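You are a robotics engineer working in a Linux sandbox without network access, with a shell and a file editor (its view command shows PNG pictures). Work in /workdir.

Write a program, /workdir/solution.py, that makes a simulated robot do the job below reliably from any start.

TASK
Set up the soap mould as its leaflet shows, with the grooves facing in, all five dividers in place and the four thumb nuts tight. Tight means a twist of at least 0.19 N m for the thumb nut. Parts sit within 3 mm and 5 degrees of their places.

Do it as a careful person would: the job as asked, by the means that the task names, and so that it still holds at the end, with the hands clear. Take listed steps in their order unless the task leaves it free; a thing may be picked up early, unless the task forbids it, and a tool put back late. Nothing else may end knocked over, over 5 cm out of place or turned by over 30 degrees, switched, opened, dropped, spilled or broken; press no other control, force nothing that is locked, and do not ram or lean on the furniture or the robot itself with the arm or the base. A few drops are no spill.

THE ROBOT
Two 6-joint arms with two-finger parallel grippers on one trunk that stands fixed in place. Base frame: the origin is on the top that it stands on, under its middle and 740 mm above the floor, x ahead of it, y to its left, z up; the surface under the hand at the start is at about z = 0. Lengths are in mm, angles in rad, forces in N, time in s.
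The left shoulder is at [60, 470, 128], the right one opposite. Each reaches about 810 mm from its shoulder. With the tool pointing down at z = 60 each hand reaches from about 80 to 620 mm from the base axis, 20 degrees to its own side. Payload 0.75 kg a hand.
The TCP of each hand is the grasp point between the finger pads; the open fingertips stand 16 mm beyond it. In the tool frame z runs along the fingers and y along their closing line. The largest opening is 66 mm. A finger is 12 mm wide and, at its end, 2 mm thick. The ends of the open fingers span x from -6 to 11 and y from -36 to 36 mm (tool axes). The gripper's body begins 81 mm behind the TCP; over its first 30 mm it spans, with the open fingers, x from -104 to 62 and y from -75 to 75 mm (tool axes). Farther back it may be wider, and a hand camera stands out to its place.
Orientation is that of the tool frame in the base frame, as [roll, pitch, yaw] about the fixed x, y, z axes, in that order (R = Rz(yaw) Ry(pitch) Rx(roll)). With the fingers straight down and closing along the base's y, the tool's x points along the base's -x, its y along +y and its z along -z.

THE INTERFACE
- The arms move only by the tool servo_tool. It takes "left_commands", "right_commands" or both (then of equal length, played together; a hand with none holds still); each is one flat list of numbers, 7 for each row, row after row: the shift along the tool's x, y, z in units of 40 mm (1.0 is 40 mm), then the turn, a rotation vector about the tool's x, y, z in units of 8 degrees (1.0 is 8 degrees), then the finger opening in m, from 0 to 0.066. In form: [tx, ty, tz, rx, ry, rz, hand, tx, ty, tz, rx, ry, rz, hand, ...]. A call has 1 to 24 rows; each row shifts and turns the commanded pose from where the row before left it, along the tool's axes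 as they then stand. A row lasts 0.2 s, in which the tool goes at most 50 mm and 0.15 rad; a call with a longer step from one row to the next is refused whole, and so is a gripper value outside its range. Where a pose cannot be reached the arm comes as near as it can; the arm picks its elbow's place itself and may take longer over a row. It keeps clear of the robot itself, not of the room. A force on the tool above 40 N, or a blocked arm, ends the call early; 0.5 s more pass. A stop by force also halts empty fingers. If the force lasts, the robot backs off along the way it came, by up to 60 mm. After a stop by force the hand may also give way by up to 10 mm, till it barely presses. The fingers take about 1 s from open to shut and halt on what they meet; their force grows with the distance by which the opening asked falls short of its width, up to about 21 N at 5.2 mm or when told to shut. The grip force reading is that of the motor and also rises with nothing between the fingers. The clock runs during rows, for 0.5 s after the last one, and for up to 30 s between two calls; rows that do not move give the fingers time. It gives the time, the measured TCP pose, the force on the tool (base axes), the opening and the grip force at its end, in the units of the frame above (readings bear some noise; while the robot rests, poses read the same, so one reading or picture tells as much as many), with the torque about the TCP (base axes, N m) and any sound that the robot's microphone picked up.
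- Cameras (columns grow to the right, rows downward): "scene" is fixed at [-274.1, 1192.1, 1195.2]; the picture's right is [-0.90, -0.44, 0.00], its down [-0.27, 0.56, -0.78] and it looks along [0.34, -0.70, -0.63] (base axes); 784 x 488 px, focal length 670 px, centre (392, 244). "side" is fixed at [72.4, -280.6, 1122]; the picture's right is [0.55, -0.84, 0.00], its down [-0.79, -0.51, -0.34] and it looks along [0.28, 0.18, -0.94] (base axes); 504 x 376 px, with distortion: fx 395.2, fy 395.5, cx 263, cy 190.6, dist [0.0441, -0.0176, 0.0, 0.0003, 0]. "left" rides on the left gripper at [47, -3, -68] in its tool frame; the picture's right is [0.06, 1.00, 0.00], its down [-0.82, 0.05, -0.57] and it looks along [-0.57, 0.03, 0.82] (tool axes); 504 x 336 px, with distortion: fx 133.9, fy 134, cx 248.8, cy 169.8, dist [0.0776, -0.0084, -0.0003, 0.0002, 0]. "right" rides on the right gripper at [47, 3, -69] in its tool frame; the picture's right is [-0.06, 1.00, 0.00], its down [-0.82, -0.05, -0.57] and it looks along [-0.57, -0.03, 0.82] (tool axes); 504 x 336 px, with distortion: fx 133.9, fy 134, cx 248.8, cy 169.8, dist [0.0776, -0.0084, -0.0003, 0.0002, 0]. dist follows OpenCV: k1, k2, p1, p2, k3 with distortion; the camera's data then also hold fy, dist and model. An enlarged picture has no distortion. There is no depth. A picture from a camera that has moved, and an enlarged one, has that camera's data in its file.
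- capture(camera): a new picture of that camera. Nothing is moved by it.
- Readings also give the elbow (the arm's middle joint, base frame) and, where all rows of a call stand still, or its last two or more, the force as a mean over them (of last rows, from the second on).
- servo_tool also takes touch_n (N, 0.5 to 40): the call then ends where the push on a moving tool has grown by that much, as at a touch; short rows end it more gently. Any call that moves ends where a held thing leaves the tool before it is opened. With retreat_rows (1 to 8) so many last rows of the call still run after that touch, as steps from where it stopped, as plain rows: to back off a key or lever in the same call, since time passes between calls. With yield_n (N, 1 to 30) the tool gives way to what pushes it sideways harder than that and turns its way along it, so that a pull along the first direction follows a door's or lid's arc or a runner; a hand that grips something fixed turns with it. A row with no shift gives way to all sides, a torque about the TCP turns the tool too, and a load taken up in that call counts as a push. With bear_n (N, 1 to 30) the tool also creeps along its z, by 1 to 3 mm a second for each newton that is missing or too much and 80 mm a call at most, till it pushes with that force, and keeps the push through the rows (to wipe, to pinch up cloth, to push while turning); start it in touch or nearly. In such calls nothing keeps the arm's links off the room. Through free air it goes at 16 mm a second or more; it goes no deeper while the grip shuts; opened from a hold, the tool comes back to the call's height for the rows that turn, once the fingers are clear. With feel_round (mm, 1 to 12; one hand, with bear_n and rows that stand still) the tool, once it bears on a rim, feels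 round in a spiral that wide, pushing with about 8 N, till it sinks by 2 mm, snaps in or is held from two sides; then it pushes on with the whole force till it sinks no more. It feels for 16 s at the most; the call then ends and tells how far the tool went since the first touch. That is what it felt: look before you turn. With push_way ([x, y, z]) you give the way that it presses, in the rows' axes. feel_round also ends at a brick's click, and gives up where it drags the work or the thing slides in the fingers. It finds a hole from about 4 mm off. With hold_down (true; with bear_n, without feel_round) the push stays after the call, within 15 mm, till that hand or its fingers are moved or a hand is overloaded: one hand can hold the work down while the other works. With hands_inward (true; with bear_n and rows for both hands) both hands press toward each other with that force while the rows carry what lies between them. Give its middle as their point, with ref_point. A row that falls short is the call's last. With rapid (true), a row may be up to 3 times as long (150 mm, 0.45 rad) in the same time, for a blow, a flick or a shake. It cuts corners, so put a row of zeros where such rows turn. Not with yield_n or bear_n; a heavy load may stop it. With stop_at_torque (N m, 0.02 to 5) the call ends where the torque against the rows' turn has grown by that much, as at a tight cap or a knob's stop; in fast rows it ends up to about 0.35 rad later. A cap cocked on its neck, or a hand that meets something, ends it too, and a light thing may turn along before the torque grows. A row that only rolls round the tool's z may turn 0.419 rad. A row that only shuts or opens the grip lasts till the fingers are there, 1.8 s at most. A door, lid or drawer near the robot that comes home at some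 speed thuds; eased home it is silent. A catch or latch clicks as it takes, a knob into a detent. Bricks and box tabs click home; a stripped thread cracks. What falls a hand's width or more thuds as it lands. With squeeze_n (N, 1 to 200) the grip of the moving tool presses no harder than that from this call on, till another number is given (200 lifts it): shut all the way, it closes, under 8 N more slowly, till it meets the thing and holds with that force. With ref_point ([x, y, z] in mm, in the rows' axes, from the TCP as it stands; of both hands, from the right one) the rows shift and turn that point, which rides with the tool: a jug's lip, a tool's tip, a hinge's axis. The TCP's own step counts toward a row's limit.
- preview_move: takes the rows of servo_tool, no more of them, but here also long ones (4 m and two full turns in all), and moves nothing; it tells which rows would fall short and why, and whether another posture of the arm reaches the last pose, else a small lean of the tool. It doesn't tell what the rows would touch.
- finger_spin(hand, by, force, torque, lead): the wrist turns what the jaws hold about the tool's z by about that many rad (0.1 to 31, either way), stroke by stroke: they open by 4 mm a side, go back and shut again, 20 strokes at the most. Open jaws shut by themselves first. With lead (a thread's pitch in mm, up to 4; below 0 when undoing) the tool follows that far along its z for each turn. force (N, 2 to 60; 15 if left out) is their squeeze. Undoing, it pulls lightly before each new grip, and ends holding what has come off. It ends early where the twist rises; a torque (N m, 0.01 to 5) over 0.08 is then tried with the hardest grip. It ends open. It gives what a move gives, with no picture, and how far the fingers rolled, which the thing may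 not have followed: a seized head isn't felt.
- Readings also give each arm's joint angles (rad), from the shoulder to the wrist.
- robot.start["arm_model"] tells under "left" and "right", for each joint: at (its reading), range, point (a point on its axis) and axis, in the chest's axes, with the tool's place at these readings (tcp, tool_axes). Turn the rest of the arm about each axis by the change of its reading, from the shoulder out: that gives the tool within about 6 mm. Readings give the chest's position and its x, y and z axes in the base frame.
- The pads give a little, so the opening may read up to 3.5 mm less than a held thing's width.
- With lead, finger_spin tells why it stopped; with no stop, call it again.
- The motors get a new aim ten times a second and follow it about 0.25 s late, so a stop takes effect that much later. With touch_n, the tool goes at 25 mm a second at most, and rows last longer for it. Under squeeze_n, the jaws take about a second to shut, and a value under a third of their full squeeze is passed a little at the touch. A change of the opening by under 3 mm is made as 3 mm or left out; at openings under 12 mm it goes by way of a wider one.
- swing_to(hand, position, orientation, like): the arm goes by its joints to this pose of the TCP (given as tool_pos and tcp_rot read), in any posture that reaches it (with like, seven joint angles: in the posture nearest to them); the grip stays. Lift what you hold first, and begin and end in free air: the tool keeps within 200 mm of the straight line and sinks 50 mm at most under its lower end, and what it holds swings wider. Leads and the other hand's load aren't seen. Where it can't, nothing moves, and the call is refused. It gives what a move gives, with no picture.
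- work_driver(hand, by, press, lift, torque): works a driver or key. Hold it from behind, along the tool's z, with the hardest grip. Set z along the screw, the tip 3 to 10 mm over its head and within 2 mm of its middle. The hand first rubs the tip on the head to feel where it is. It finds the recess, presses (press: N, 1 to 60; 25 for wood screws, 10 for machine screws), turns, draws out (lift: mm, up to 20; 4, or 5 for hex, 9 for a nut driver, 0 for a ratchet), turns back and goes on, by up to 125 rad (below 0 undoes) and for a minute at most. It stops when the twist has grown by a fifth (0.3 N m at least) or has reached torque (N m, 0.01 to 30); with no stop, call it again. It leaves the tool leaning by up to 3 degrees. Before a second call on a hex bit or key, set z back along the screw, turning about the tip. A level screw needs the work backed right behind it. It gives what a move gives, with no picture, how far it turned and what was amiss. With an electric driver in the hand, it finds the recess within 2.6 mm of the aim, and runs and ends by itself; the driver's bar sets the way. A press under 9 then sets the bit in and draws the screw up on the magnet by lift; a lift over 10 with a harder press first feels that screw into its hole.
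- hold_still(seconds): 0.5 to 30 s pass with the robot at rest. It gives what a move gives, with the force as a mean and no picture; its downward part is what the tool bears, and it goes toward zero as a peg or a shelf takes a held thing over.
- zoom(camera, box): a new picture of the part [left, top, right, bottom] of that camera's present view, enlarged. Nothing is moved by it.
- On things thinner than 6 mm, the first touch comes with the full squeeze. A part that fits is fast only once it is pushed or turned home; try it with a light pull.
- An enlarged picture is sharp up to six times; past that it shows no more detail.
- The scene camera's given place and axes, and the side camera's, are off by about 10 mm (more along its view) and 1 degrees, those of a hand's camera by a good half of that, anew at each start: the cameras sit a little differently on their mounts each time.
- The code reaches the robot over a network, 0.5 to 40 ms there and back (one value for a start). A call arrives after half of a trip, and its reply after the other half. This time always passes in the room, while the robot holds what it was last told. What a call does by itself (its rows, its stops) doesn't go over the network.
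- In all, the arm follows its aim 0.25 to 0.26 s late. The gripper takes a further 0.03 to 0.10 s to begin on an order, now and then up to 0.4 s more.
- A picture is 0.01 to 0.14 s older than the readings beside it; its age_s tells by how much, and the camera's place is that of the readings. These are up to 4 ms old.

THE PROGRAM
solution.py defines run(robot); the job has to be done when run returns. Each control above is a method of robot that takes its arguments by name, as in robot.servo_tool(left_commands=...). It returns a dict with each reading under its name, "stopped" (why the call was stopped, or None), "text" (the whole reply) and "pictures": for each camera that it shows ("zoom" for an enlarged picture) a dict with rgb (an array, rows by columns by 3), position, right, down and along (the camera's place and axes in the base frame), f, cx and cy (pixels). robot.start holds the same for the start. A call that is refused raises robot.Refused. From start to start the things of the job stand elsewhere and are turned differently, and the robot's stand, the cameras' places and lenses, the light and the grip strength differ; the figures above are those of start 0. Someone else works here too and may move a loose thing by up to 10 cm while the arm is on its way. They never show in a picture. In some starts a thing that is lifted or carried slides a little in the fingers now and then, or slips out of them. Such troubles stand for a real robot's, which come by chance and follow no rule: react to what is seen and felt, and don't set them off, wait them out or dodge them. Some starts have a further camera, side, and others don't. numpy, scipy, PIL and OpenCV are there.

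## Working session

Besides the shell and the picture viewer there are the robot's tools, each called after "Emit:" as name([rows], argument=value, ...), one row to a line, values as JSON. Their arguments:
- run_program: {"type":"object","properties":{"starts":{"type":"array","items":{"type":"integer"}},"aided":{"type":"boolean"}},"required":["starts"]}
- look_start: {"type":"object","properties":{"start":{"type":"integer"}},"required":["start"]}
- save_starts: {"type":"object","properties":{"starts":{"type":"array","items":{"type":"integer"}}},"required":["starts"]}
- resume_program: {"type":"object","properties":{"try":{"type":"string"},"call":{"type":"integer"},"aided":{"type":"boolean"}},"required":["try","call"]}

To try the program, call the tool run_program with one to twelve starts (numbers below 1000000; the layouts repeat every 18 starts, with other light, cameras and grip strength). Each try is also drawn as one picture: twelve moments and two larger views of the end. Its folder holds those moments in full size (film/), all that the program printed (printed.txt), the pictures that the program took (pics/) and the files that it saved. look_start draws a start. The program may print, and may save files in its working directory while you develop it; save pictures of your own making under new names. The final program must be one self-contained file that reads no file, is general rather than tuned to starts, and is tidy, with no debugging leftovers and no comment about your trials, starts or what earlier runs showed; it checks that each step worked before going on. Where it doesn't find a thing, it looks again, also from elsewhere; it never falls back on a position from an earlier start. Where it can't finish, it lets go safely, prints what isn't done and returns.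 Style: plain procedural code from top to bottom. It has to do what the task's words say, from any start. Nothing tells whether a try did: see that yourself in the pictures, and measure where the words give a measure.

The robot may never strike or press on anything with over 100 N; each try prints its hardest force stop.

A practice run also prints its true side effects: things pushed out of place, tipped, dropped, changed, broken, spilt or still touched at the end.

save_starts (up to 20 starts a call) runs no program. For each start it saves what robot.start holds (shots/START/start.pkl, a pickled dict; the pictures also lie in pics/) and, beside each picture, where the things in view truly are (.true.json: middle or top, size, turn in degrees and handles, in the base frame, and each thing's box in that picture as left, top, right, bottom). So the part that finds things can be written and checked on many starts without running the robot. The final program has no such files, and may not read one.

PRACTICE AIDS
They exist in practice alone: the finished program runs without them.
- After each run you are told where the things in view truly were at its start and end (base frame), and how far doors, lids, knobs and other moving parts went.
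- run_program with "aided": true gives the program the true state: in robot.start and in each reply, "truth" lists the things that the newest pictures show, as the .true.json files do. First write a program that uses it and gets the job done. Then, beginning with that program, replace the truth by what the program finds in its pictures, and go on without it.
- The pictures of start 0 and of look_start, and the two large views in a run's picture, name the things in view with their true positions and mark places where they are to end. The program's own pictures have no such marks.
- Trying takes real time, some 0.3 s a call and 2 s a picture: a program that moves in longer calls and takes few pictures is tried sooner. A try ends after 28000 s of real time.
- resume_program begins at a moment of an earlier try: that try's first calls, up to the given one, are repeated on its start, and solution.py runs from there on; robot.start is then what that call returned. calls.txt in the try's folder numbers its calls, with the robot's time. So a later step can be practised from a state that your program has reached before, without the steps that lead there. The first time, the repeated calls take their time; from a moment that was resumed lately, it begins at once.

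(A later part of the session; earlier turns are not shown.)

View /workdir/runs/032_start1014/o/001.jpg

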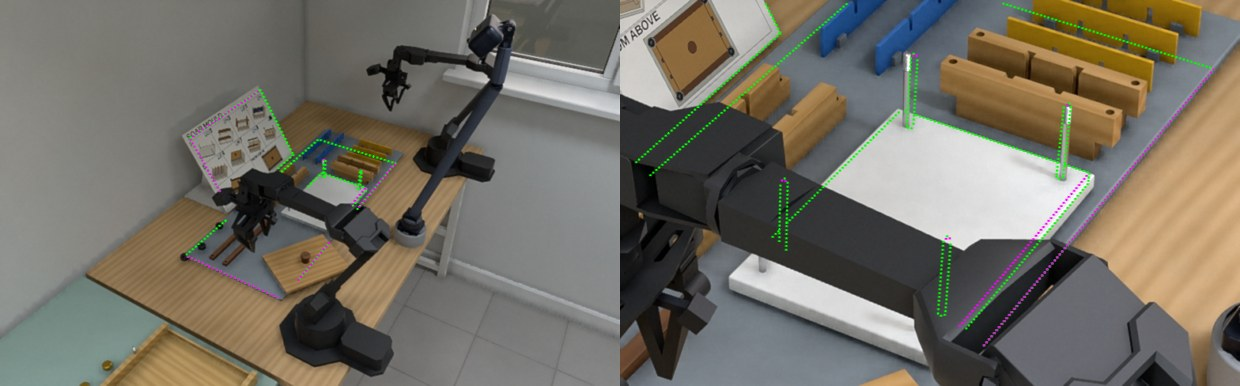

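```bash
cd /workdir && cat src/i_main.py src/z_dev.py; cat mk.sh fin.sh main_mix.py; ls runs/032_start1014/pics | head -12
```

```text
# ---------------------------------------------------------------- the job

def get_ready(robot):
    """Find the mould, calibrate both arms against it and find the parts; tells whether the mould was found."""
    start = robot.start
    cell.robot = robot
    cell.arms = [new_arm(start, name) for name in ("left", "right")]
    cell.cameras = [new_camera(name, picture, new_frame(camera_pose(picture)))
                    for name, picture in start["pictures"].items() if name in ("scene", "side")]
    note_reading(start)
    for higher in (0, 70, 140):
        for arm in cell.arms:
            park(arm, higher)
        if find_mould():
            for arm in cell.arms:
                calibrate(arm)
                park(arm)
            look_around()
            return True
    return False


def carry_on(arm):
    """Take the part that this arm holds to the end of its leg."""
    part = arm.load
    if not check_load(arm) and arm.load:
        rise(arm, 40)
        if not check_load(arm) and arm.load:
            put_aside(arm)
    if not arm.load:
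        return
    _, legs = plan_legs(part, arm)
    print("CARRY", part.kind, round(_, 1), *map(desc, legs))  #D
    if not legs:
        put_aside(arm)
    elif legs[0][2].use == "air":
        hand_over(arm, legs[0][2], legs[1][1])
    elif legs[0][2].use == "rest":
        set_down(arm, legs[0][2])
    else:
        insert(arm, legs[0][2])


def look_again(kind):
    """Look around, and count the parts of this kind that turn out to sit in their places."""
    look_around(kind)
    for part in loose_parts([kind]):
        for place in open_goals(kind):
            if not part.place and sits_in(part, place):
                count_as_placed(part, place, nearest_arm(part.frame.T[:3, 3]))


def fetch(kind):
    """Pick up the loose part of this kind that is easiest to place; without one, look again."""
    for nut in loose_parts([kind]) if kind == "nut" else ():
        if not nut.examined:
            return examine(nut)
    plans = [(*plan_legs(part), part) for part in loose_parts([kind])]
    _, legs, part = min(plans, key=lambda plan: plan[0], default=(np.inf, [], None))
    if legs:
        print("PLAN", kind, part.frame.T[:3, 3], round(_, 1), *map(desc, legs))  #D
        take(legs[0][0], part, legs[0][1])
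    else:
        look_again(kind)


def do_step(kind):
    """Place all parts of one kind, looking around again whenever one is lost; tells whether they are in place."""
    surveys = cell.surveys
    for _ in range(14 + 12 * len(JOB[kind])):
        if not open_numbers(kind) or cell.surveys > surveys + 8:
            break
        known, holders = len(cell.things), [arm for arm in cell.arms if arm.load]
        if holders:
            carry_on(holders[0])
        else:
            fetch(kind)
        if len(cell.things) < known and not any(arm.load for arm in cell.arms):
            look_again(kind)
        checkpoint(kind)  #D
    return not open_numbers(kind)


def placed_nuts():
    return [thing for thing in cell.things if thing.kind == "nut" and thing.place]


def set_up_mould():
    for kind in JOB:
        if not do_step(kind) and kind != "nut":
            return
    for round_number in range(3):
        for nut in placed_nuts():
            if round_number == 0 or nut.twist <= TIGHT:
                go_over(nut)
        if missing("nut"):
            look_again("nut")
            do_step("nut")


def take_hands_clear():
    for arm in cell.arms:
        if arm.load:
            put_aside(arm)
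        park(arm)


def report():
    undone = [f"{len(open_numbers(kind))} x {kind} not in place" for kind in JOB if open_numbers(kind)]
    undone += [f"a nut took only {nut.twist:.2f} N m" for nut in placed_nuts() if nut.twist < 0.19]
    print("Not done: " + "; ".join(undone) if undone else "The mould is set up.")
    print("Twists of the nuts, N m:", *(f"{nut.twist:.2f}" for nut in placed_nuts()))


def run(robot):
    try:
        if get_ready(robot):
            set_up_mould()
        else:
            print("The mould's base was not found.")
    except robot.Refused as refusal:
        print("A move was refused:", refusal)
    try:
        take_hands_clear()
    except robot.Refused as refusal:
        print("The hands could not be taken clear:", refusal)
    report()

# ---------------------------------------------------------------- dev
import pickle,os,time,sys
np.set_printoptions(precision=2,suppress=True,linewidth=170)
DEV=Record(calls=0,n=0,t0=time.time(),pics=True,truth=None)
def draw(view,things,blockers=None,k=1.0,balls=False):
    im=cv2.resize(np.clip(view.rgb*min(2,110/view.rgb.mean()),0,255).astype(np.uint8)[...,::-1],None,fx=k,fy=k,interpolation=cv2.INTER_CUBIC)
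    for t in things:
        for sh in t.shapes:
            s=seen_edges(view,t,sh,blockers if blockers is not None else cell.things)
            for p,r in zip(s.uv,s.rim):
                cv2.circle(im,tuple(np.round(((p+.5)*k-.5)*16).astype(int)),9,(0,255,0) if r else (255,0,255),-1,cv2.LINE_AA,4)
    if balls:
        u,v=np.meshgrid(np.arange(0,view.size[0],6),np.arange(0,view.size[1],6));uv=np.c_[u.ravel(),v.ravel()]
        h=hidden(view,apply(world(view.frame),np.c_[(uv-view.centre)/view.f,np.ones(len(uv))]*3000),[])
        for p in uv[h]: cv2.circle(im,tuple((p*k).astype(int)),1,(0,0,255),-1)
    return im
def stack(ims,cols):
    h=max(i.shape[0] for i in ims);w=max(i.shape[1] for i in ims);rows=-(-len(ims)//cols);M=np.zeros((h*rows,w*cols,3),np.uint8)
    for k,i in enumerate(ims):M[k//cols*h:k//cols*h+i.shape[0],k%cols*w:k%cols*w+i.shape[1]]=i
    return M
U=np.r_[1,1,1,DEG,DEG,DEG]
def show(tag,arm,views,things,part=None):
    DEV.n+=1
    txt=f"[{DEV.n} c{DEV.calls}] {tag} "+' '.join(f"{t.kind}:{t.match:.2f}/{t.shown}" for t in things if t.shown and (t.place is None or t.match<.2))
    if arm: txt+=f" {arm.name} d{(to_vec(inv(arm.frame.mean)@arm.frame.T)/U).round(1)}"
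    if part: txt+=f" part d{(to_vec(inv(part.frame.mean)@part.frame.T)/U).round(1)}"
    print(txt)
    if DEV.pics:
        os.makedirs('o',exist_ok=True)
        cv2.imwrite(f'o/{DEV.n:03d}.jpg',stack([draw(v,things,k=620/v.size[0]) for v in views[:6]],min(len(views),3) if len(views)!=4 else 2),[cv2.IMWRITE_JPEG_QUALITY,88])
class Counted:
    def __init__(s,robot): sys.stdout=open('log.txt','w',buffering=1);s.r=robot;s.start=robot.start;s.Refused=robot.Refused
    def __getattr__(s,n):
        f=getattr(s.r,n)
        def g(**k):
            r=f(**k);DEV.calls+=1
            if r.get('truth'): DEV.truth=r['truth']
            return r
        return g
def pack(views): return [Record(**{**vars(v),'rgb':v.rgb.astype(np.float16)}) for v in views]
def unpack(views): return [Record(**{**vars(v),'rgb':v.rgb.astype(np.float32)}) for v in views]
def checkpoint(name,**extra):
    note_reading(cell.robot.hold_still(seconds=0.5))
    state={k:v for k,v in vars(cell).items() if k!='robot'};f=os.path.abspath(f'ck_{DEV.calls}.pkl')
    pickle.dump(dict(cell=state,calls=DEV.calls,n=DEV.n,name=name,**extra),open(f,'wb'));print('CHECKPOINT',name,'call',DEV.calls,'t',cell.reading['clock'],'real',round(time.time()-DEV.t0),'cpu',round(time.process_time()))
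    open('/workdir/cks.txt','a').write(f+' '+' '.join(map(str,ck_key(cell.reading)))+'\n')
def ck_key(r): return [r['clock'],*r['left_tool_pos'],*r['right_tool_pos']]
def find_ck(start):
    k=os.getcwd().split('_start')[1].split('_')[0]
    L=[l.split() for l in open('/workdir/cks.txt') if f'_start{k}/' in l or f'_start{k}_' in l]
    best=min(L[::-1],key=lambda l:abs(np.array(l[1:],float)-ck_key(start)).sum());print('RESUME',best,ck_key(start));return best[0]
def restore(path,robot=None):
    d=pickle.load(open(path,'rb'));vars(cell).update(d['cell']);cell.robot=robot;DEV.calls=d['calls'];DEV.n=d['n']
    for t in cell.things:
        t.shapes=SHAPES[t.kind];t.examined=getattr(t,"examined",False)
        if hasattr(t,'goal'):
            t.place=None
            if t.goal is not None: t.place=new_place(JOB[t.kind][t.goal],'goal',0,t.goal);t.frame.parent=cell.things[0].frame
            del t.goal
    cell.base,cell.mat=cell.things[:2]
    return d
NAME={'long mould wall':'long wall','short mould wall':'short wall','clamp bar':'bar','mould lid':'lid','thumb nut':'nut'}
def truth(i):
    import glob,json
    T={}
    for f in glob.glob(f'/workdir/shots/{i%18}/pics/*.true.json'):
        for t in json.load(open(f))['things']: T[(t['name'],tuple(t['centre']))]=t
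    y0=[t['centre'][1] for t in T.values() if t['name']=='long divider'][0]+300
    return [(NAME.get(t['name'],t['name']),pose(np.array(t['centre'])-(313,y0,0),turn(Z*t['yaw']*DEG)),t['tilt']) for k,t in sorted(T.items())]
def add_truth(i):
    for k,T,t in truth(i):
        if t>10 and k!='nut': T=T@pose(R=turn(t*DEG*X))
        cell.things.append(new_thing(k,T))
def desc(leg):
    arm,g,p=leg;T=world(p.frame);pad=apply(g.T,PAD);z=g.T[:3,2]
    return f"{arm.name[0]}[x{pad[0]:.0f} l{np.degrees(np.arccos(np.clip(-z[2],-1,1))):.0f}]>{p.use}({T[0,3]:.0f},{T[1,3]:.0f},{T[2,3]:.0f} y{np.degrees(np.arctan2(T[1,0],T[0,0])):.0f} t{tilt(T)/DEG:.0f})"
def start_no(): return int(os.getcwd().split('_start')[1].split('_')[0])
def true_things():
    y0=[0,0,0,0,-100,-100,0,-50,0,-100,0,50,0,0,0,0,-100,-100][start_no()%18]-5-100*(start_no()%18==0)
    return [(NAME.get(t['name'],t['name']),np.array(t['centre'])-(313,y0,0),t['yaw'],t['tilt']) for t in DEV.truth or []]
def true_of(part):
    c=[e for e in true_things() if e[0]==part.kind]
    if not c: return 'no truth'
    F=world(part.frame);k,p,y,t=min(c,key=lambda e:norm(e[1]-F[:3,3]))
    return f"truth {p} y{y:.0f} t{t} est-truth {(F[:3,3]-p).round(1)} y{np.degrees(np.arctan2(F[1,0],F[0,0])):.1f} t{tilt(F)/DEG:.1f}"
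def compare():
    for p in loose_parts(JOB):
        s=true_of(p)
        if s!='no truth' and min(norm(e[1]-world(p.frame)[:3,3]) for e in true_things() if e[0]==p.kind)>4: print('  COMPARE',p.kind,round(p.match,2),s)
    print('  missing',[k for k in JOB if missing(k)])
#!/bin/bash
cd /workdir; cat src/[a-y]_*.py src/z_dev.py "$@" > solution.py && python -c "import solution"
#!/bin/bash
cd /workdir; cat src/[a-y]_*.py | grep -v '#D$' > final.py && python -c "import final" && python v/lint.py final.py
_run=run
def run(robot):
    robot=Counted(robot)
    if start_no()>=1000: robot.start={**robot.start,'pictures':{k:v for k,v in robot.start['pictures'].items() if k!='side'}}
    try:
        if robot.start['clock']>1:
            restore(find_ck(robot.start),robot);set_up_mould();take_hands_clear();report()
        else: _run(robot)
    finally:
        print('END call',DEV.calls,'t',cell.reading['clock'],'real',round(time.time()-DEV.t0),'cpu',round(time.process_time()))
000_left.json
000_left.png
000_right.json
000_right.png
000_scene.json
000_scene.png
000_side.json
000_side.png
004_zoom.json
004_zoom.png
005_zoom.json
005_zoom.png
```

```bash
cd /workdir && cat src/h_hand.py
```

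```text
# ---------------------------------------------------------------- taking

def close_views(arm, part, all_round=True):
    T, reach = world(part.frame), HALF[part.kind][0]
    views = [snap(arm.camera), snap(arm.camera, T[:3, 3], 2.5)]
    if all_round and part.kind == "nut":
        views.append(snap_across(arm.camera, T[:3, 3], 50))
    elif all_round:
        ends = apply(T, [(-reach, 0, 0), (reach, 0, 0)])
        views.append(snap(arm.camera, ends[np.argmin(ends @ arm.frame.T[:3, 0])], 3))
    return views + [snap_across(camera, T[:3, 3], 2 * reach + 70) for camera in cell.cameras if all_round]


def inspect(arm, part, views, mm, degrees):
    """Fit a part, the base and the hand to these views, widely if need be; tells whether the part was there."""
    marks, slopes, guesses = [thing for thing in landmarks() if thing is not part], expect_tool(arm), []
    free = [arm.frame, part.frame, cell.base.frame] + expect_cameras()
    part_seen = base_seen = True
    for tries in (16, 64):
        expect_part(part, *(np.multiply(spread, 1 if part_seen else 4) for spread in (mm, degrees)))
        expect_base(0.5 if base_seen else 3)
        fit(views, [part, cell.mat] + marks, free, cell.things, tries)
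        show("inspect" + "P" * (not part_seen) + "B" * (not base_seen), arm, views, [part, cell.mat] + marks, part)  #D
        match, found = borne_out([part]), [(frame.T, frame.spread) for frame in free]
        guesses.append((match + borne_out(marks) - 0.03 * len(guesses), match, found))
        for frame in free:
            frame.T = frame.mean
        part_seen, base_seen = match > 0.27, borne_out(marks) > 0.25 or sum(mark.shown for mark in marks) < 300
        if part_seen and base_seen:
            break
    _, match, found = max(guesses, key=lambda guess: guess[0])
    if match < (0.11 if part is arm.load and gripping(arm, arm.grip.width) else FOUND[part.kind] - 0.03):
        return False
    for frame, (T, spread) in zip(free, found):
        frame.T, frame.spread = T, spread
    learn(arm, slopes)
    return True


def hang(part, frame):
    """Let the part ride on another frame, or on none."""
    part.frame.T, part.frame.parent = inv(world(frame)) @ world(part.frame), frame


def forget(part):
    """Drop what is known of a part, so that it is looked for anew."""
    print("   LOST", part.kind)  #D
    print(f"A {part.kind} is not where it should be; looking for it again.")
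    cell.things = others(part)
    for arm in cell.arms:
        if arm.load is part:
            arm.load = None
    return False


def avoid(T):
    """Have later plans shun a tool pose at which something failed."""
    cell.failed.append(T)
    return False


def examine(nut):
    """Look at a nut from two sides and from above, to tell which way up it lies."""
    middle, views, sides = nut.frame.T[:3, 3], [], []
    arm = nearest_arm(middle)
    park(other_arm(arm))
    set_opening(arm, 66)
    for back, height in ((120, 45), (120, 45), (0, 58)):
        tools = np.array([level(*middle, facing) @ hand_pose(-back, 0, height, 0, lean)
                          for facing in range(0, 360, 15) for lean in (0, 15, 30)])
        cost = strain(arm, tools) + sum((tools[:, :3, 1] @ side) ** 2 * back / 40 for side in sides)
        for T in tools[np.argsort(cost)[:np.isfinite(cost).sum()]]:
            sight = np.linspace(middle, apply(T, arm.camera.frame.T[:3, 3]), 30)
            if room_at(arm, T) > 10 and clearance(np.c_[sight, np.zeros(30)], others(nut)) > 3:
                travel(arm, T)
                locate_hand(arm, [snap(arm.camera)], landmarks() + [cell.mat])
                views += pinned([snap_across(arm.camera, middle, 70)])
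                sides.append(T[:3, 1])
                break
    found = best_nut_turn(views, nut, [believe(view.frame, view.frame.T, 0.8, 0.02) for view in views])
    nut.frame.T, nut.examined = found.frame.T, True
    show("examine", None, views, [found])  #D
    print("   EXAMINED", len(views), true_of(nut))  #D
    if found.match < FOUND["nut"] - 0.03:
        forget(nut)


def gripping(arm, width):
    return max(width - 4.5, 0.8) < arm.width < width + 2.5


def close_on(arm, part, grip):
    """Shut the fingers; tells whether they hold something of the right width."""
    set_opening(arm, 0)
    print("   closed", arm.width, cell.reading[arm.name + "_finger_force"])  #D
    if not gripping(arm, grip.width):
        set_opening(arm, approach_opening(grip))
        return False
    hang(part, arm.frame)
    held = part.frame.T
    if part.kind not in ("nut", "lid"):
        held = turned(held, swing(held[:3, :3] @ grip.T[:3, 1], Y), PAD)
    part.frame.T = shifted(held, -apply(held, apply(grip.T, PAD))[1] * Y)
    arm.load, arm.grip = part, Record(**vars(grip))
    return True


def check_load(arm):
    """Look at how the part sits in the fingers; tells whether it was seen there."""
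    part = arm.load
    if arm.width < 0.8:
        print(f"A {part.kind} slipped out of the fingers.")
        return forget(part)
    seen = inspect(arm, part, close_views(arm, part), (1.2, 0.6, 2.5), (1.5, 3, 1.2))
    arm.grip.T = inv(part.frame.T)
    return seen


def close_in(arm, part, grip, way):
    """Come to the grip from this side, with a last look on the way; tells whether the part is still there."""
    arm.opening = approach_opening(grip)
    before = world(part.frame)
    move(arm, shifted(before @ grip.T, 26 * way), 5)
    if not inspect(arm, part, close_views(arm, part, False), 1, 0.5) or gap(before, world(part.frame))[0] > 3.5:
        return False
    target = world(part.frame) @ grip.T
    arrived = all(move(arm, shifted(target, back * way), 5) for back in (14, 0))
    print("   at grip", (to_vec(inv(target) @ arm.frame.T) / U).round(1), true_of(part))  #D
    return arrived


def take(arm, part, grip):
    """Pick the part up from where it rests, unless it turns out to lie otherwise than planned for."""
    before = world(part.frame)
    park(other_arm(arm))
    set_opening(arm, 66)
    if not travel(arm, shifted(before @ grip.T, HOVER * Z)):
        return avoid(before @ grip.T)
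    views = close_views(arm, part)
    if not inspect(arm, part, views, 2.5, 1.5):
        return forget(part)
    checked = part if part.examined else best_turn(views, part)
    distance, angle = gap(checked.frame.T, part.frame.T)
    if distance > 6 or angle > 0.15:
        part.frame.T = checked.frame.T
    distance, angle = gap(before, part.frame.T)
    if distance > 8 or angle > 0.3:
        print("   CHANGED", distance, angle, true_of(part))  #D
        part.examined = False
        return False
    held = close_in(arm, part, grip, Z) and close_on(arm, part, grip)
    rise(arm, HOVER)
    if not held:
        avoid(before @ grip.T)
        return forget(part)
    return True


def hand_over(giver, place, grip):
    """Hold the part out at this place, and take it there with the other hand."""
    part, taker = giver.load, other_arm(giver)
    park(taker)
    if not travel(giver, tool_for(giver, place, 0)):
        return avoid(tool_for(giver, place, 0))
    if not check_load(giver):
        return False
    set_opening(taker, 66)
    target = world(part.frame) @ grip.T
    taken = (travel(taker, target @ pose(-60 * Z)) and inspect(taker, part, close_views(taker, part), 2, 1)
             and close_in(taker, part, grip, -target[:3, 2]) and close_on(taker, part, grip))
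    if taken:
        giver.load = None
        set_opening(giver, approach_opening(giver.grip))
    else:
        avoid(world(place.frame) @ grip.T)
    free = giver if taken else taker
    move(free, free.frame.T @ pose(-70 * Z), 6)
    park(free)
    return taken


# ---------------------------------------------------------------- placing

def misfit(part, place):
    """How far the part's ends are from where they belong in this place: sideways and upward."""
    ends = np.array([(0, 0, -8), (0, 0, 0)] if part.kind == "nut" else [(-1, 0, 0), (1, 0, 0)] * HALF[part.kind])
    if part.kind == "lid":
        ends = ends / 2
    off = apply(world(part.frame), ends) - apply(world(place.frame), ends)
    return norm(off[:, :2]).max(), off[:, 2].max()


def height_over(part, place):
    return world(part.frame)[2, 3] - world(place.frame)[2, 3]


def tool_for(arm, place, height):
    """The tool's pose that puts the held part so high above the place."""
    return shifted(world(place.frame), height * Z) @ inv(arm.load.frame.T)


def line_up(arm, place, height, within):
    """Bring the held part down to this height above the place by looking and correcting; tells whether it got there."""
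    if not travel(arm, tool_for(arm, place, height + 14)):
        return arm.width > 0.8 and avoid(tool_for(arm, place, 0))
    for _ in range(4):
        grip = arm.grip.T
        if not check_load(arm) or gap(grip, arm.grip.T)[1] > 0.15:
            return False
        if height_over(arm.load, place) < height + 6:
            print("   line up", *np.round(np.subtract(misfit(arm.load, place), (0, height)), 2), true_of(arm.load))  #D
            if misfit(arm.load, place)[0] < within:
                break
            move(arm, tool_for(arm, place, height + 12), 5)
        for above in (6, 0):
            move(arm, tool_for(arm, place, height + above), 3)
    return misfit(arm.load, place)[0] < within + 4 or avoid(tool_for(arm, place, 0))


def lower(arm, place, height, step, circling=0):
    """Take the held part straight to this height above the place, circling by the wrist so that it slips past edges."""
    start, path = height_over(arm.load, place), []
    for k, z in enumerate(np.linspace(start, height, int(abs(start - height) / step) + 2)[1:]):
        P = tool_for(arm, place, z)
        sway = P[:3, :2] @ (np.cos(1.25 * k), np.sin(1.25 * k)) / HAND + P[:3, 2] * np.sin(0.77 * k) / 250
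        path.append(turned(P, circling * sway, wrist_of(P)))
    drive(arm, path + [tool_for(arm, place, height)])
    print("      lower", round(height, 1), (world(arm.load.frame)[:3, 3] - world(place.frame)[:3, 3] - height * Z).round(1), cell.reading[arm.name + "_wrist_force"])  #D


def pass_ledge(arm, place, ledge):
    """Work the held part down past a ledge, and whatever catches it above that; tells whether both its ends went by."""
    catch = ledge
    for circling in (1.2, 2, 2.8, 2):
        if abs(height_over(arm.load, place) - catch - 3) > 3 or circling > 1.2:
            lower(arm, place, catch + 3, 2.5, 0.5)
        lower(arm, place, catch - 6, 0.3, circling)
        if not check_load(arm):
            return False
        print("   ledge", ledge, catch, circling, np.round(np.subtract(misfit(arm.load, place), (0, ledge)), 1))  #D
        upper_end, middle = misfit(arm.load, place)[1], height_over(arm.load, place)
        if upper_end < ledge - 2.5:
            return True
        catch = middle if middle > max(ledge + 5, catch - 2.5) else ledge
    return False


def let_go(arm):
    part, arm.load = arm.load, None
    part.examined = False
    hang(part, None)
    set_opening(arm, approach_opening(arm.grip))


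def seat(arm, place):
    """Set the held part home; the lid, which nothing guides, is then slid to the middle."""
    lower(arm, place, THREAD * (arm.load.kind == "nut") - 2, 1.5, 0.8)
    for _ in range(4 * (arm.load.kind == "lid")):
        if not check_load(arm) or misfit(arm.load, place)[0] < 1:
            break
        nudge(arm, tool_for(arm, place, 0))


def sits_in(part, place):
    """Whether the part is down in this place; there, rods and grooves hold all but the lid to it."""
    sideways, upward = misfit(part, place)
    print("   left", round(sideways, 1), round(upward, 1), true_of(part)) if sideways < 20 else 0  #D
    return (sideways < (2.3 if part.kind == "lid" else 6) and upward < {"bar": 8, "nut": 10}.get(part.kind, 3.5)
            and tilt(world(part.frame)) < 0.25)


def count_as_placed(part, place, arm):
    hang(part, cell.base.frame)
    if part.kind != "nut":
        off = np.clip(part.frame.T[:3, 3] - place.frame.T[:3, 3], -1.5, 1.5) * (0.6, 0.6, 0)
        part.frame.T = shifted(place.frame.T, off)
    part.place, part.arm, part.twist = place, arm, 0


def check_placed(arm, part, place):
    """Look from up to two heights whether a part that was let go sits where it should."""
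    for height in (HOVER, 30):
        rise(arm, height)
        seen = inspect(arm, part, close_views(arm, part), 1.5, 1)
        if seen and sits_in(part, place):
            return count_as_placed(part, place, arm)
    forget(part)


def insert(arm, place):
    """Put the held part into its place in the mould."""
    part, ledges = arm.load, LEDGES[arm.load.kind]
    park(other_arm(arm))
    if not (line_up(arm, place, ledges[0] + 4, 1.3) and all(pass_ledge(arm, place, ledge) for ledge in ledges)):
        if arm.load and height_over(part, place) < ledges[0] + 10 and misfit(part, place)[0] < 20:
            avoid(tool_for(arm, place, 0))
            lower(arm, place, ledges[0] + 14, 2, 1)
        return
    seat(arm, place)
    if not arm.load:
        return
    let_go(arm)
    if part.kind == "nut":
        count_as_placed(part, place, arm)
        screw_down(part, [SNUG])
    else:
        check_placed(arm, part, place)


def set_down(arm, place):
    """Stand the held part on a free spot, to take it anew."""
    park(other_arm(arm))
    if line_up(arm, place, 8, 4):
        lower(arm, place, -1.5, 2)
        let_go(arm)
        rise(arm, HOVER)


def put_aside(arm):
    """Lower what the hand holds, as it hangs, onto the mat where there is most room, and let go."""
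    part, T = arm.load, arm.frame.T
    lowest = apply(world(part.frame), BULK[part.kind][:, :3])[:, 2].min()
    spots = [pose((x, y, T[2, 3] - lowest + MAT_TOP), T[:3, :3])
             for x in range(-60, 200, 40) for y in range(-380, 381, 40)]
    spots = [P for P in spots if np.isfinite(strain(arm, P[None])[0])] or [T]
    for spot in sorted(spots, key=lambda P: gap(P, T)[0] / 200 - min(room_at(arm, shifted(P, 20 * Z)), 19))[:3]:
        if travel(arm, shifted(spot, 25 * Z)):
            break
    move(arm, spot, 3)
    let_go(arm)
    rise(arm, HOVER)
    forget(part)


# ---------------------------------------------------------------- the nuts

TIGHT = 0.21    # N m; the 0.19 that is asked for, and a margin for the reading's noise
SNUG = 0.12     # N m; a nut that takes this much is down on its bar
STROKE = 2.7    # how far the wrist turns to either side


def twist(arm):
    """The torque with which the wrist turns the hand clockwise, its own friction included."""
    return -np.dot(cell.reading[arm.name + "_moment"], read_pose(cell.reading, arm.name)[:3, 2])


def nut_grip(nut, offset):
    """The tool's pose along a nut's rod, turned as it is now, with the nut so far along the pads."""
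    tool = nut.arm.frame.T
    R = turn(swing(tool[:3, 2], -world(nut.place.frame)[:3, 2])) @ tool[:3, :3]
    return pose(world(nut.frame)[:3, 3], R) @ pose((-offset, 0, -15))


def face_nut(nut, offset):
    """Set the open fingers evenly round a nut on its rod; tells whether the nut is there."""
    arm = nut.arm
    nut.frame.T = level(*nut.place.frame.T[:2, 3], nut.frame.T[2, 3])
    if not inspect(arm, nut, close_views(arm, nut, False), (0.3, 0.3, 1.5), 0.5):
        return False
    T = nut_grip(nut, offset)
    for k in range(5):
        off = apply(inv(T), arm.frame.T[:3, 3])
        if k < 3 and (abs(off[2]) > 2.5 or norm(off[:2]) > 4):
            move(arm, T, 3)
        elif norm(off[:2]) > 0.7:
            nudge(arm, T)
    print("   nut", round(height_over(nut, nut.place), 1), "in hand", apply(inv(arm.frame.T), world(nut.frame)[:3, 3]).round(1), true_of(nut))  #D
    return True


def tighten(nut):
    """Turn a nut on in small steps till the fingers slip on it, and note the twist that it took."""
    arm, idle, twists = nut.arm, [], []
    for _ in range(4):
        roll(arm, 0.03, 0.4)
        idle.append(twist(arm))
    set_opening(arm, 0)
    while len(twists) < 14 and sum(value > 0.15 for value in twists) < 4 and gripping(arm, 25.2):
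        roll(arm, 0.035, 0.4)
        twists.append(twist(arm) - np.mean(idle))
    set_opening(arm, 39)
    nut.twist = np.mean(sorted(twists + [0] * 3)[-3:])
    print("   TWIST", round(nut.twist, 3), np.round(idle, 2), np.round(twists, 2), arm.frame.T[:3, 3])  #D


def screw_down(nut, aims):
    """Run a nut down its rod in long strokes, the last ones slow, and tighten it till it meets one aim after another.

    The open fingers start round the nut.
    """
    arm, seated = nut.arm, nut.twist > SNUG
    for _ in range(14):
        if not seated or arm.q[5] > STROKE - 0.7:
            roll(arm, -STROKE - arm.q[5], 0.4)
        if not face_nut(nut, 3 if seated else 0.5):
            break
        if seated:
            tighten(nut)
            seated = nut.twist > SNUG
            if nut.twist > aims[0]:
                break
            aims = aims[1:] or aims
        else:
            set_opening(arm, 0)
            near = height_over(nut, nut.place) < 2.2
            seated = not roll(arm, 2 * STROKE, 0.12 if near else 0.3, stop_at_torque=0.15 if near else 0.25)
            set_opening(arm, 39)
    rise(arm, HOVER)
    if not inspect(arm, nut, close_views(arm, nut), (0.3, 0.3, 1.5), 0.5):
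        forget(nut)
    elif height_over(nut, nut.place) > 2.5:
        nut.twist = 0
    print("   NUT HEIGHT", round(height_over(nut, nut.place), 1), true_of(nut))  #D


def go_over(nut):
    """Come back to a nut that is on its rod, and tighten it."""
    arm = nut.arm
    park(other_arm(arm))
    set_opening(arm, 39)
    tools = np.array([world(nut.place.frame) @ hand_pose(0, 0, 15, facing) for facing in range(0, 360, 20)])
    T = shifted(tools[np.argmin(abs(joints_for(arm, tools)[:, 5]))], height_over(nut, nut.place) * Z)
    travel(arm, shifted(T, 24 * Z))
    if inspect(arm, nut, close_views(arm, nut), (0.3, 0.3, 1.5), 0.5):
        for height in (12, 0):
            move(arm, shifted(nut_grip(nut, 3), height * Z), 4)
        screw_down(nut, [TIGHT + 0.06, TIGHT + 0.04, TIGHT + 0.02, TIGHT])
    else:
        forget(nut)
```

```bash
cd /workdir && cat src/d_arm.py
```

```text
# ---------------------------------------------------------------- the arms

UPPER_ARM, FOREARM, HAND = np.array([60.0, 0, 300]), 300, 200
JOINT_LOW, JOINT_HIGH = np.array([(-2.0, -1.5, 0.3, -2.4, 0.2, -2.93), (2.0, 1.2, 2.9, 2.4, 2.15, 2.93)])
SPAN = 603                                        # farthest that the wrist is taken from the shoulder
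SAG = np.array([0, 20, 11, 0, 0, 0]) / 1000       # how far the joints hang below their command
PLAY = np.array([4, 12, 4.5, 2.5, 1, 5]) / 1000   # how far friction makes them trail it
PAD = np.array([3.0, 0, 13])                      # where the fingers touch, in the tool frame
# An arm's errors: the pose of its stand, the zeros of its joints, the give of two of them, and a
# small remainder at the tool that holds only near the present pose.
ARM_SPREAD = np.r_[[10] * 3, [0.012] * 3, [0.05] * 6, [0.008] * 2, [0.7] * 3, [0.0025] * 3]

cell = Record(robot=None, reading=None, arms=[], cameras=[], things=[], base=None, mat=None, surveys=0, failed=[])


def forward(q):
    upper = turn(q[0] * Z) @ turn(q[1] * Y)
    fore = upper @ turn(q[2] * Y)
    R = fore @ turn(q[3] * Z) @ turn(q[4] * Y) @ turn(q[5] * Z)
    return pose(upper @ UPPER_ARM + FOREARM * fore[:, 2] + HAND * R[:, 2], R)


def wrist_of(T):
    return T[..., :3, 3] - HAND * T[..., :3, 2]


def inverse(T):
    """Joint angles for one tool pose or an array of them, given from the shoulder."""
    wrist, upper, crook = wrist_of(T), norm(UPPER_ARM), np.arctan2(UPPER_ARM[0], UPPER_ARM[2])
    x, y, z = np.moveaxis(wrist, -1, 0)
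    bend = np.arccos(np.clip((norm(wrist) ** 2 - upper ** 2 - FOREARM ** 2) / (2 * upper * FOREARM), -1, 1))
    lift = np.arctan2(np.hypot(x, y), z) - np.arctan2(FOREARM * np.sin(bend), upper + FOREARM * np.cos(bend))
    heading = np.arctan2(y, x)
    fore = Rotation.from_euler("ZY", np.stack([heading, lift + bend], -1).reshape(-1, 2)).as_matrix()
    W = fore.transpose(0, 2, 1).reshape(T[..., :3, :3].shape) @ T[..., :3, :3]
    return np.stack([heading, lift - crook, bend + crook, np.arctan2(W[..., 1, 2], W[..., 0, 2]),
                     np.arccos(np.clip(W[..., 2, 2], -1, 1)), np.arctan2(W[..., 2, 1], -W[..., 2, 0])], -1)


def joint_errors(q, error):
    give = np.zeros_like(q)
    give[..., 1], give[..., 2] = np.sin(q[..., 1]) * error[12], np.sin(q[..., 1] + q[..., 2]) * error[13]
    return error[6:12] + give


def tool_at(arm, q, error):
    """Where the tool truly is at these joint readings."""
    return arm.root @ from_vec(error[:6]) @ forward(q + joint_errors(q, error)) @ from_vec(error[14:])


def joints_for(arm, T):
    """The joint readings at which the tool truly is at T."""
    q = inverse(inv(arm.root @ from_vec(arm.error[:6])) @ T @ inv(from_vec(arm.error[14:])))
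    return q - joint_errors(q, arm.error)


def shoulder_of(arm):
    return apply(arm.root, arm.error[:3])


def read_pose(reading, name):
    return pose(reading[name + "_tool_pos"], Rotation.from_euler("xyz", reading[name + "_tcp_rot"]).as_matrix())


def camera_pose(picture):
    axes = np.array([picture["right"], picture["down"], picture["along"]]).T
    return pose(picture["position"], Rotation.from_matrix(axes).as_matrix())


def new_arm(start, name):
    shoulder = np.add(start["arm_model"][name]["point"][1], start["chest position"])
    tool, picture = read_pose(start, name), start["pictures"][name]
    q = inverse(shifted(tool, -shoulder))
    arm = Record(name=name, shoulder=shoulder, root=pose(shoulder), q=q, sent=forward(q - SAG), way=np.zeros(6),
                 error=np.zeros(20), cov=np.diag(ARM_SPREAD ** 2), frame=new_frame(tool), opening=66, width=66,
                 load=None, parked=False)
    arm.camera = new_camera(name, picture, new_frame(inv(tool) @ camera_pose(picture), arm.frame))
    return arm


def new_camera(name, picture, frame):
    return Record(name=name, frame=frame, lens=picture, white=np.ones(3))


def note_reading(reading):
    cell.reading = reading
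    for arm in cell.arms:
        q = inverse(shifted(read_pose(reading, arm.name), -arm.shoulder))
        moved = abs(q - arm.q).sum()
        if moved > 0.001:
            fade = np.r_[np.ones(14), np.full(6, 0.9 * np.exp(-moved / 0.5))]
            arm.error = arm.error * fade
            arm.cov = arm.cov * np.outer(fade, fade) + np.diag((1 - fade ** 2) * ARM_SPREAD ** 2)
        arm.q, arm.width = q, reading[arm.name + "_width"]
        arm.frame.T = tool_at(arm, q, arm.error)


def expect_tool(arm):
    """Set the belief about the tool's frame from the calibration; returns how its errors act on it."""
    T = arm.frame.T = arm.frame.mean = tool_at(arm, arm.q, arm.error)
    slopes = np.array([to_vec(inv(T) @ tool_at(arm, arm.q, arm.error + d)) for d in 1e-5 * np.eye(20)]).T / 1e-5
    arm.frame.cov = slopes @ arm.cov @ slopes.T
    return slopes


def learn(arm, slopes):
    """Take a fit of the tool's frame into the calibration."""
    frame = arm.frame
    gain = arm.cov @ slopes.T @ np.linalg.inv(frame.cov)
    step = gain @ to_vec(inv(frame.mean) @ frame.T)
    arm.error = arm.error + step
    arm.cov = arm.cov - gain @ (frame.cov - frame.spread) @ gain.T + np.diag((0.06 * step) ** 2)
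    arm.error[14:] += to_vec(inv(tool_at(arm, arm.q, arm.error)) @ frame.T)


# ---------------------------------------------------------------- keeping clear
# The robot is a set of balls (x, y, z, radius); the things are their boxes.

def finger_balls():
    balls = []
    for back in (1, 3, 5.5, 8.5, 12, 16, 21, 27, 34, 42, 51, 61, 72):
        wide = min(back, 62)
        radius, low, high = 1 + 0.18 * wide, -1.8 - 0.42 * wide, 8.5 + 0.3 * wide
        for x in np.linspace(low + radius, high - radius, 4):
            balls.append((x, 0.08 * wide + radius, 16 - back, radius))
    return np.array(balls)


FINGER = finger_balls()
BODY = np.array([(50, 0, -80, 16), (-82, 0, -106, 26), (-50, 0, -130, 25), (0, 0, -150, 42), (0, 0, -200, 40)]
                + [(x, y, -103, 22) for x in (-10, 10) for y in (-56, -28, 0, 28, 56)], float)


def moved_balls(T, balls):
    return np.c_[apply(T, balls[:, :3]), balls[:, 3]]


def hand_balls(opening):
    finger = FINGER + (0, opening / 2, 0, 0)
    return np.vstack([finger, finger * (1, -1, 1, 1), BODY])


def link_balls(arm, T):
    q = inverse(inv(arm.root) @ T)
    elbow = apply(arm.root, turn(q[0] * Z) @ turn(q[1] * Y) @ UPPER_ARM)
    shoulder = shoulder_of(arm)
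    points = np.vstack([np.linspace(wrist_of(T), elbow, 8), np.linspace(elbow, shoulder, 8), [shoulder - 70 * Z]])
    return np.c_[points, [32] * 15 + [55, 90]]


def robot_balls(arms):
    return np.vstack([balls for arm in arms for balls in
                      (moved_balls(arm.frame.T, hand_balls(arm.width)), link_balls(arm, arm.frame.T))])


def body_balls(kind):
    """Points along the edges of a part's boxes."""
    points = []
    for low, high in BOXES[kind]:
        ticks = [np.linspace(a, b, int((b - a) / 12) + 2) for a, b in zip(low, high)]
        grid = np.stack(np.meshgrid(*ticks), -1).reshape(-1, 3)
        points += list(grid[(np.isclose(grid, low) | np.isclose(grid, high)).sum(1) >= 2])
    return np.c_[points, np.zeros(len(points))]


BULK = {kind: body_balls(kind) for kind in JOB}


def clearance(balls, things):
    """The least gap between the balls and the things or the table."""
    least = (balls[:, 2] - balls[:, 3]).min()
    for thing in things:
        local = apply(inv(world(thing.frame)), balls[:, :3])[:, None]
        beyond = np.maximum(BOXES[thing.kind][:, 0] - local, local - BOXES[thing.kind][:, 1])
        distance = norm(np.maximum(beyond, 0)) + np.minimum(beyond.max(-1), 0)
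        least = min(least, (distance.min(1) - balls[:, 3]).min())
    return least


def ball_gap(a, b):
    return (norm(a[:, None, :3] - b[:, :3]) - a[:, None, 3] - b[:, 3]).min()


def other_arm(arm):
    return cell.arms[arm is cell.arms[0]]


def nearest_arm(point):
    return min(cell.arms, key=lambda arm: norm(shoulder_of(arm) - point))


def others(thing):
    return [other for other in cell.things if other is not thing]


def room_at(arm, T):
    """The clearance that the hand, its load and the forearm would have at T."""
    balls = np.vstack([moved_balls(T, hand_balls(arm.width if arm.load else arm.opening)), link_balls(arm, T)[:6]])
    if arm.load:
        balls = np.vstack([balls, moved_balls(T @ arm.load.frame.T, BULK[arm.load.kind])])
    return min(clearance(balls, others(arm.load)), ball_gap(balls, robot_balls([other_arm(arm)])))


# ---------------------------------------------------------------- moving

def send(arm, commands, **options):
    """Play rows through these commanded poses; tells whether they all ran."""
    rows = []
    for T in commands:
        whole, start = to_vec(inv(arm.sent) @ T), arm.sent
        count = int(max(norm(whole[:3]) / 45, norm(whole[3:]) / (0.14 if norm(whole[:5]) > 1e-8 else 0.41))) + 1
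        for k in range(count):
            next_pose = between(start, T, (k + 1) / count)
            step, arm.sent = to_vec(inv(arm.sent) @ next_pose), next_pose
            rows.append([*step[:3] / 40, *step[3:] / (8 * DEG), arm.opening / 1000])
    arm.parked = False
    for k in range(0, len(rows), 24):
        flat = [round(float(value), 6) for row in rows[k:k + 24] for value in row]
        note_reading(cell.robot.servo_tool(**{arm.name + "_commands": flat}, **options))
        if cell.reading["stopped"]:
            print("   STOPPED", cell.reading["stopped"], cell.reading[arm.name + "_wrist_force"], arm.frame.T[:3, 3])  #D
            arm.sent, arm.way = forward(arm.q - SAG), np.zeros(6)
            return False
    return True


def resync(arm, trust=(0.8, 0.8, 0.7, 0.6, 0.6, 0.7)):
    """Infer the commanded pose from the readings of an arm that came to rest in free air."""
    inferred = arm.q + arm.way * PLAY - SAG
    doubt = np.clip((inverse(arm.sent) - inferred) * (1 - np.array(trust)), -0.002, 0.002)
    arm.sent = forward(inferred + doubt)


def drive(arm, path, **options):
    """Take the tool along true poses, leading each joint by its friction."""
    commands, last = [], arm.q
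    for q in np.clip(joints_for(arm, np.array(path)), JOINT_LOW - 0.06, JOINT_HIGH + 0.06):
        moving = abs(q - last) > 0.0008
        arm.way, last = np.where(moving, np.sign(q - last), arm.way), np.where(moving, q, last)
        commands.append(forward(q + arm.way * PLAY - SAG))
    return send(arm, commands + commands[-1:], **options)


def in_reach(arm, T):
    """T, drawn in toward the shoulder as far as is needed to reach it."""
    wrist = wrist_of(T) - shoulder_of(arm)
    excess = norm(wrist[:2]) - np.sqrt(max(SPAN ** 2 - wrist[2] ** 2, 0))
    return shifted(T, -max(excess, 0) * unit(wrist * (1, 1, 0)))


def straight(A, B, step):
    """Poses on the straight line from A to B."""
    distance, angle = gap(A, B)
    count = int(max(distance / step, angle / 0.11)) + 1
    return [between(A, B, (k + 1) / count) for k in range(count)]


def follow(arm, path):
    """Go along a path through free air; tells whether the tool got to its end."""
    path = [in_reach(arm, T) for T in path]
    done = drive(arm, path)
    if done:
        resync(arm)
    distance, angle = gap(arm.frame.T, path[-1])
    print("      move" if len(path) < 14 else "      travel", (arm.frame.T[:3, 3] - path[-1][:3, 3]).round(1), round(angle / DEG, 2), "MISSED" * (not (distance < 20 and angle < 0.15)))  #D
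    return done and distance < 20 and angle < 0.15


def move(arm, T, step=12):
    return follow(arm, straight(arm.frame.T, T, step))


def right_wrist(arm):
    """Bring a wrist that has turned over back to its usual posture, well above everything."""
    if cell.reading[arm.name + "_joint angles"][5] < 0:
        print("   FLIPPED")  #D
        rise(arm, max(220 - arm.frame.T[2, 3], 10))
        T, q = shifted(forward(arm.q), arm.shoulder), arm.q
        note_reading(cell.robot.swing_to(
            hand=arm.name, position=T[:3, 3].tolist(),
            orientation=Rotation.from_matrix(T[:3, :3]).as_euler("xyz").tolist(),
            like=[float(angle) for angle in (-q[0], q[1], 0, q[2], -q[3], q[4], -q[5])]))
        arm.sent, arm.way = forward(arm.q - SAG), np.zeros(6)


def travel(arm, T):
    """Go up, across by the joints as low as the things allow, and down to T."""
    right_wrist(arm)
    A = arm.frame.T
    for height in max(A[2, 3], T[2, 3]) + np.arange(0, 200, 10):
        up, over = (in_reach(arm, shifted(P, (height - P[2, 3]) * Z)) for P in (A, T))
        ends = joints_for(arm, np.array([up, over]))
        count = int(max(gap(up, over)[0] / 24, abs(ends[1] - ends[0]).max() / 0.11)) + 2
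        across = [tool_at(arm, q, arm.error) for q in np.linspace(*ends, count)]
        if all(room_at(arm, P) > 16 for P in across):
            break
    return follow(arm, straight(A, up, 16) + across[1:] + straight(over, T, 12))


def rise(arm, height):
    return move(arm, shifted(arm.frame.T, height * Z), 6)


def nudge(arm, T):
    """Bring the fingers sideways onto T by the wrist alone, whose joints have little friction."""
    off = np.clip(apply(inv(arm.frame.T), T[:3, 3]), -5, 5)
    send(arm, [arm.sent @ turned(np.eye(4), np.cross(Z, off) / HAND, -HAND * Z)] * 2)


def roll(arm, by, step, **options):
    """Turn the hand about its own axis, by so much in each row."""
    angles = np.linspace(0, by, int(abs(by) / step) + 2)[1:]
    return send(arm, [arm.sent @ pose(R=turn(angle * Z)) for angle in [*angles, by]], **options)


def set_opening(arm, opening):
    if opening != arm.opening:
        arm.opening = opening
        send(arm, [arm.sent] * 3)


def park(arm, higher=0):
    if higher or not arm.parked:
        side = np.sign(arm.shoulder[1])
        arm.parked = travel(arm, arm.root @ pose((210 - higher / 2, -30 * side, 80 + higher), DOWN))
```

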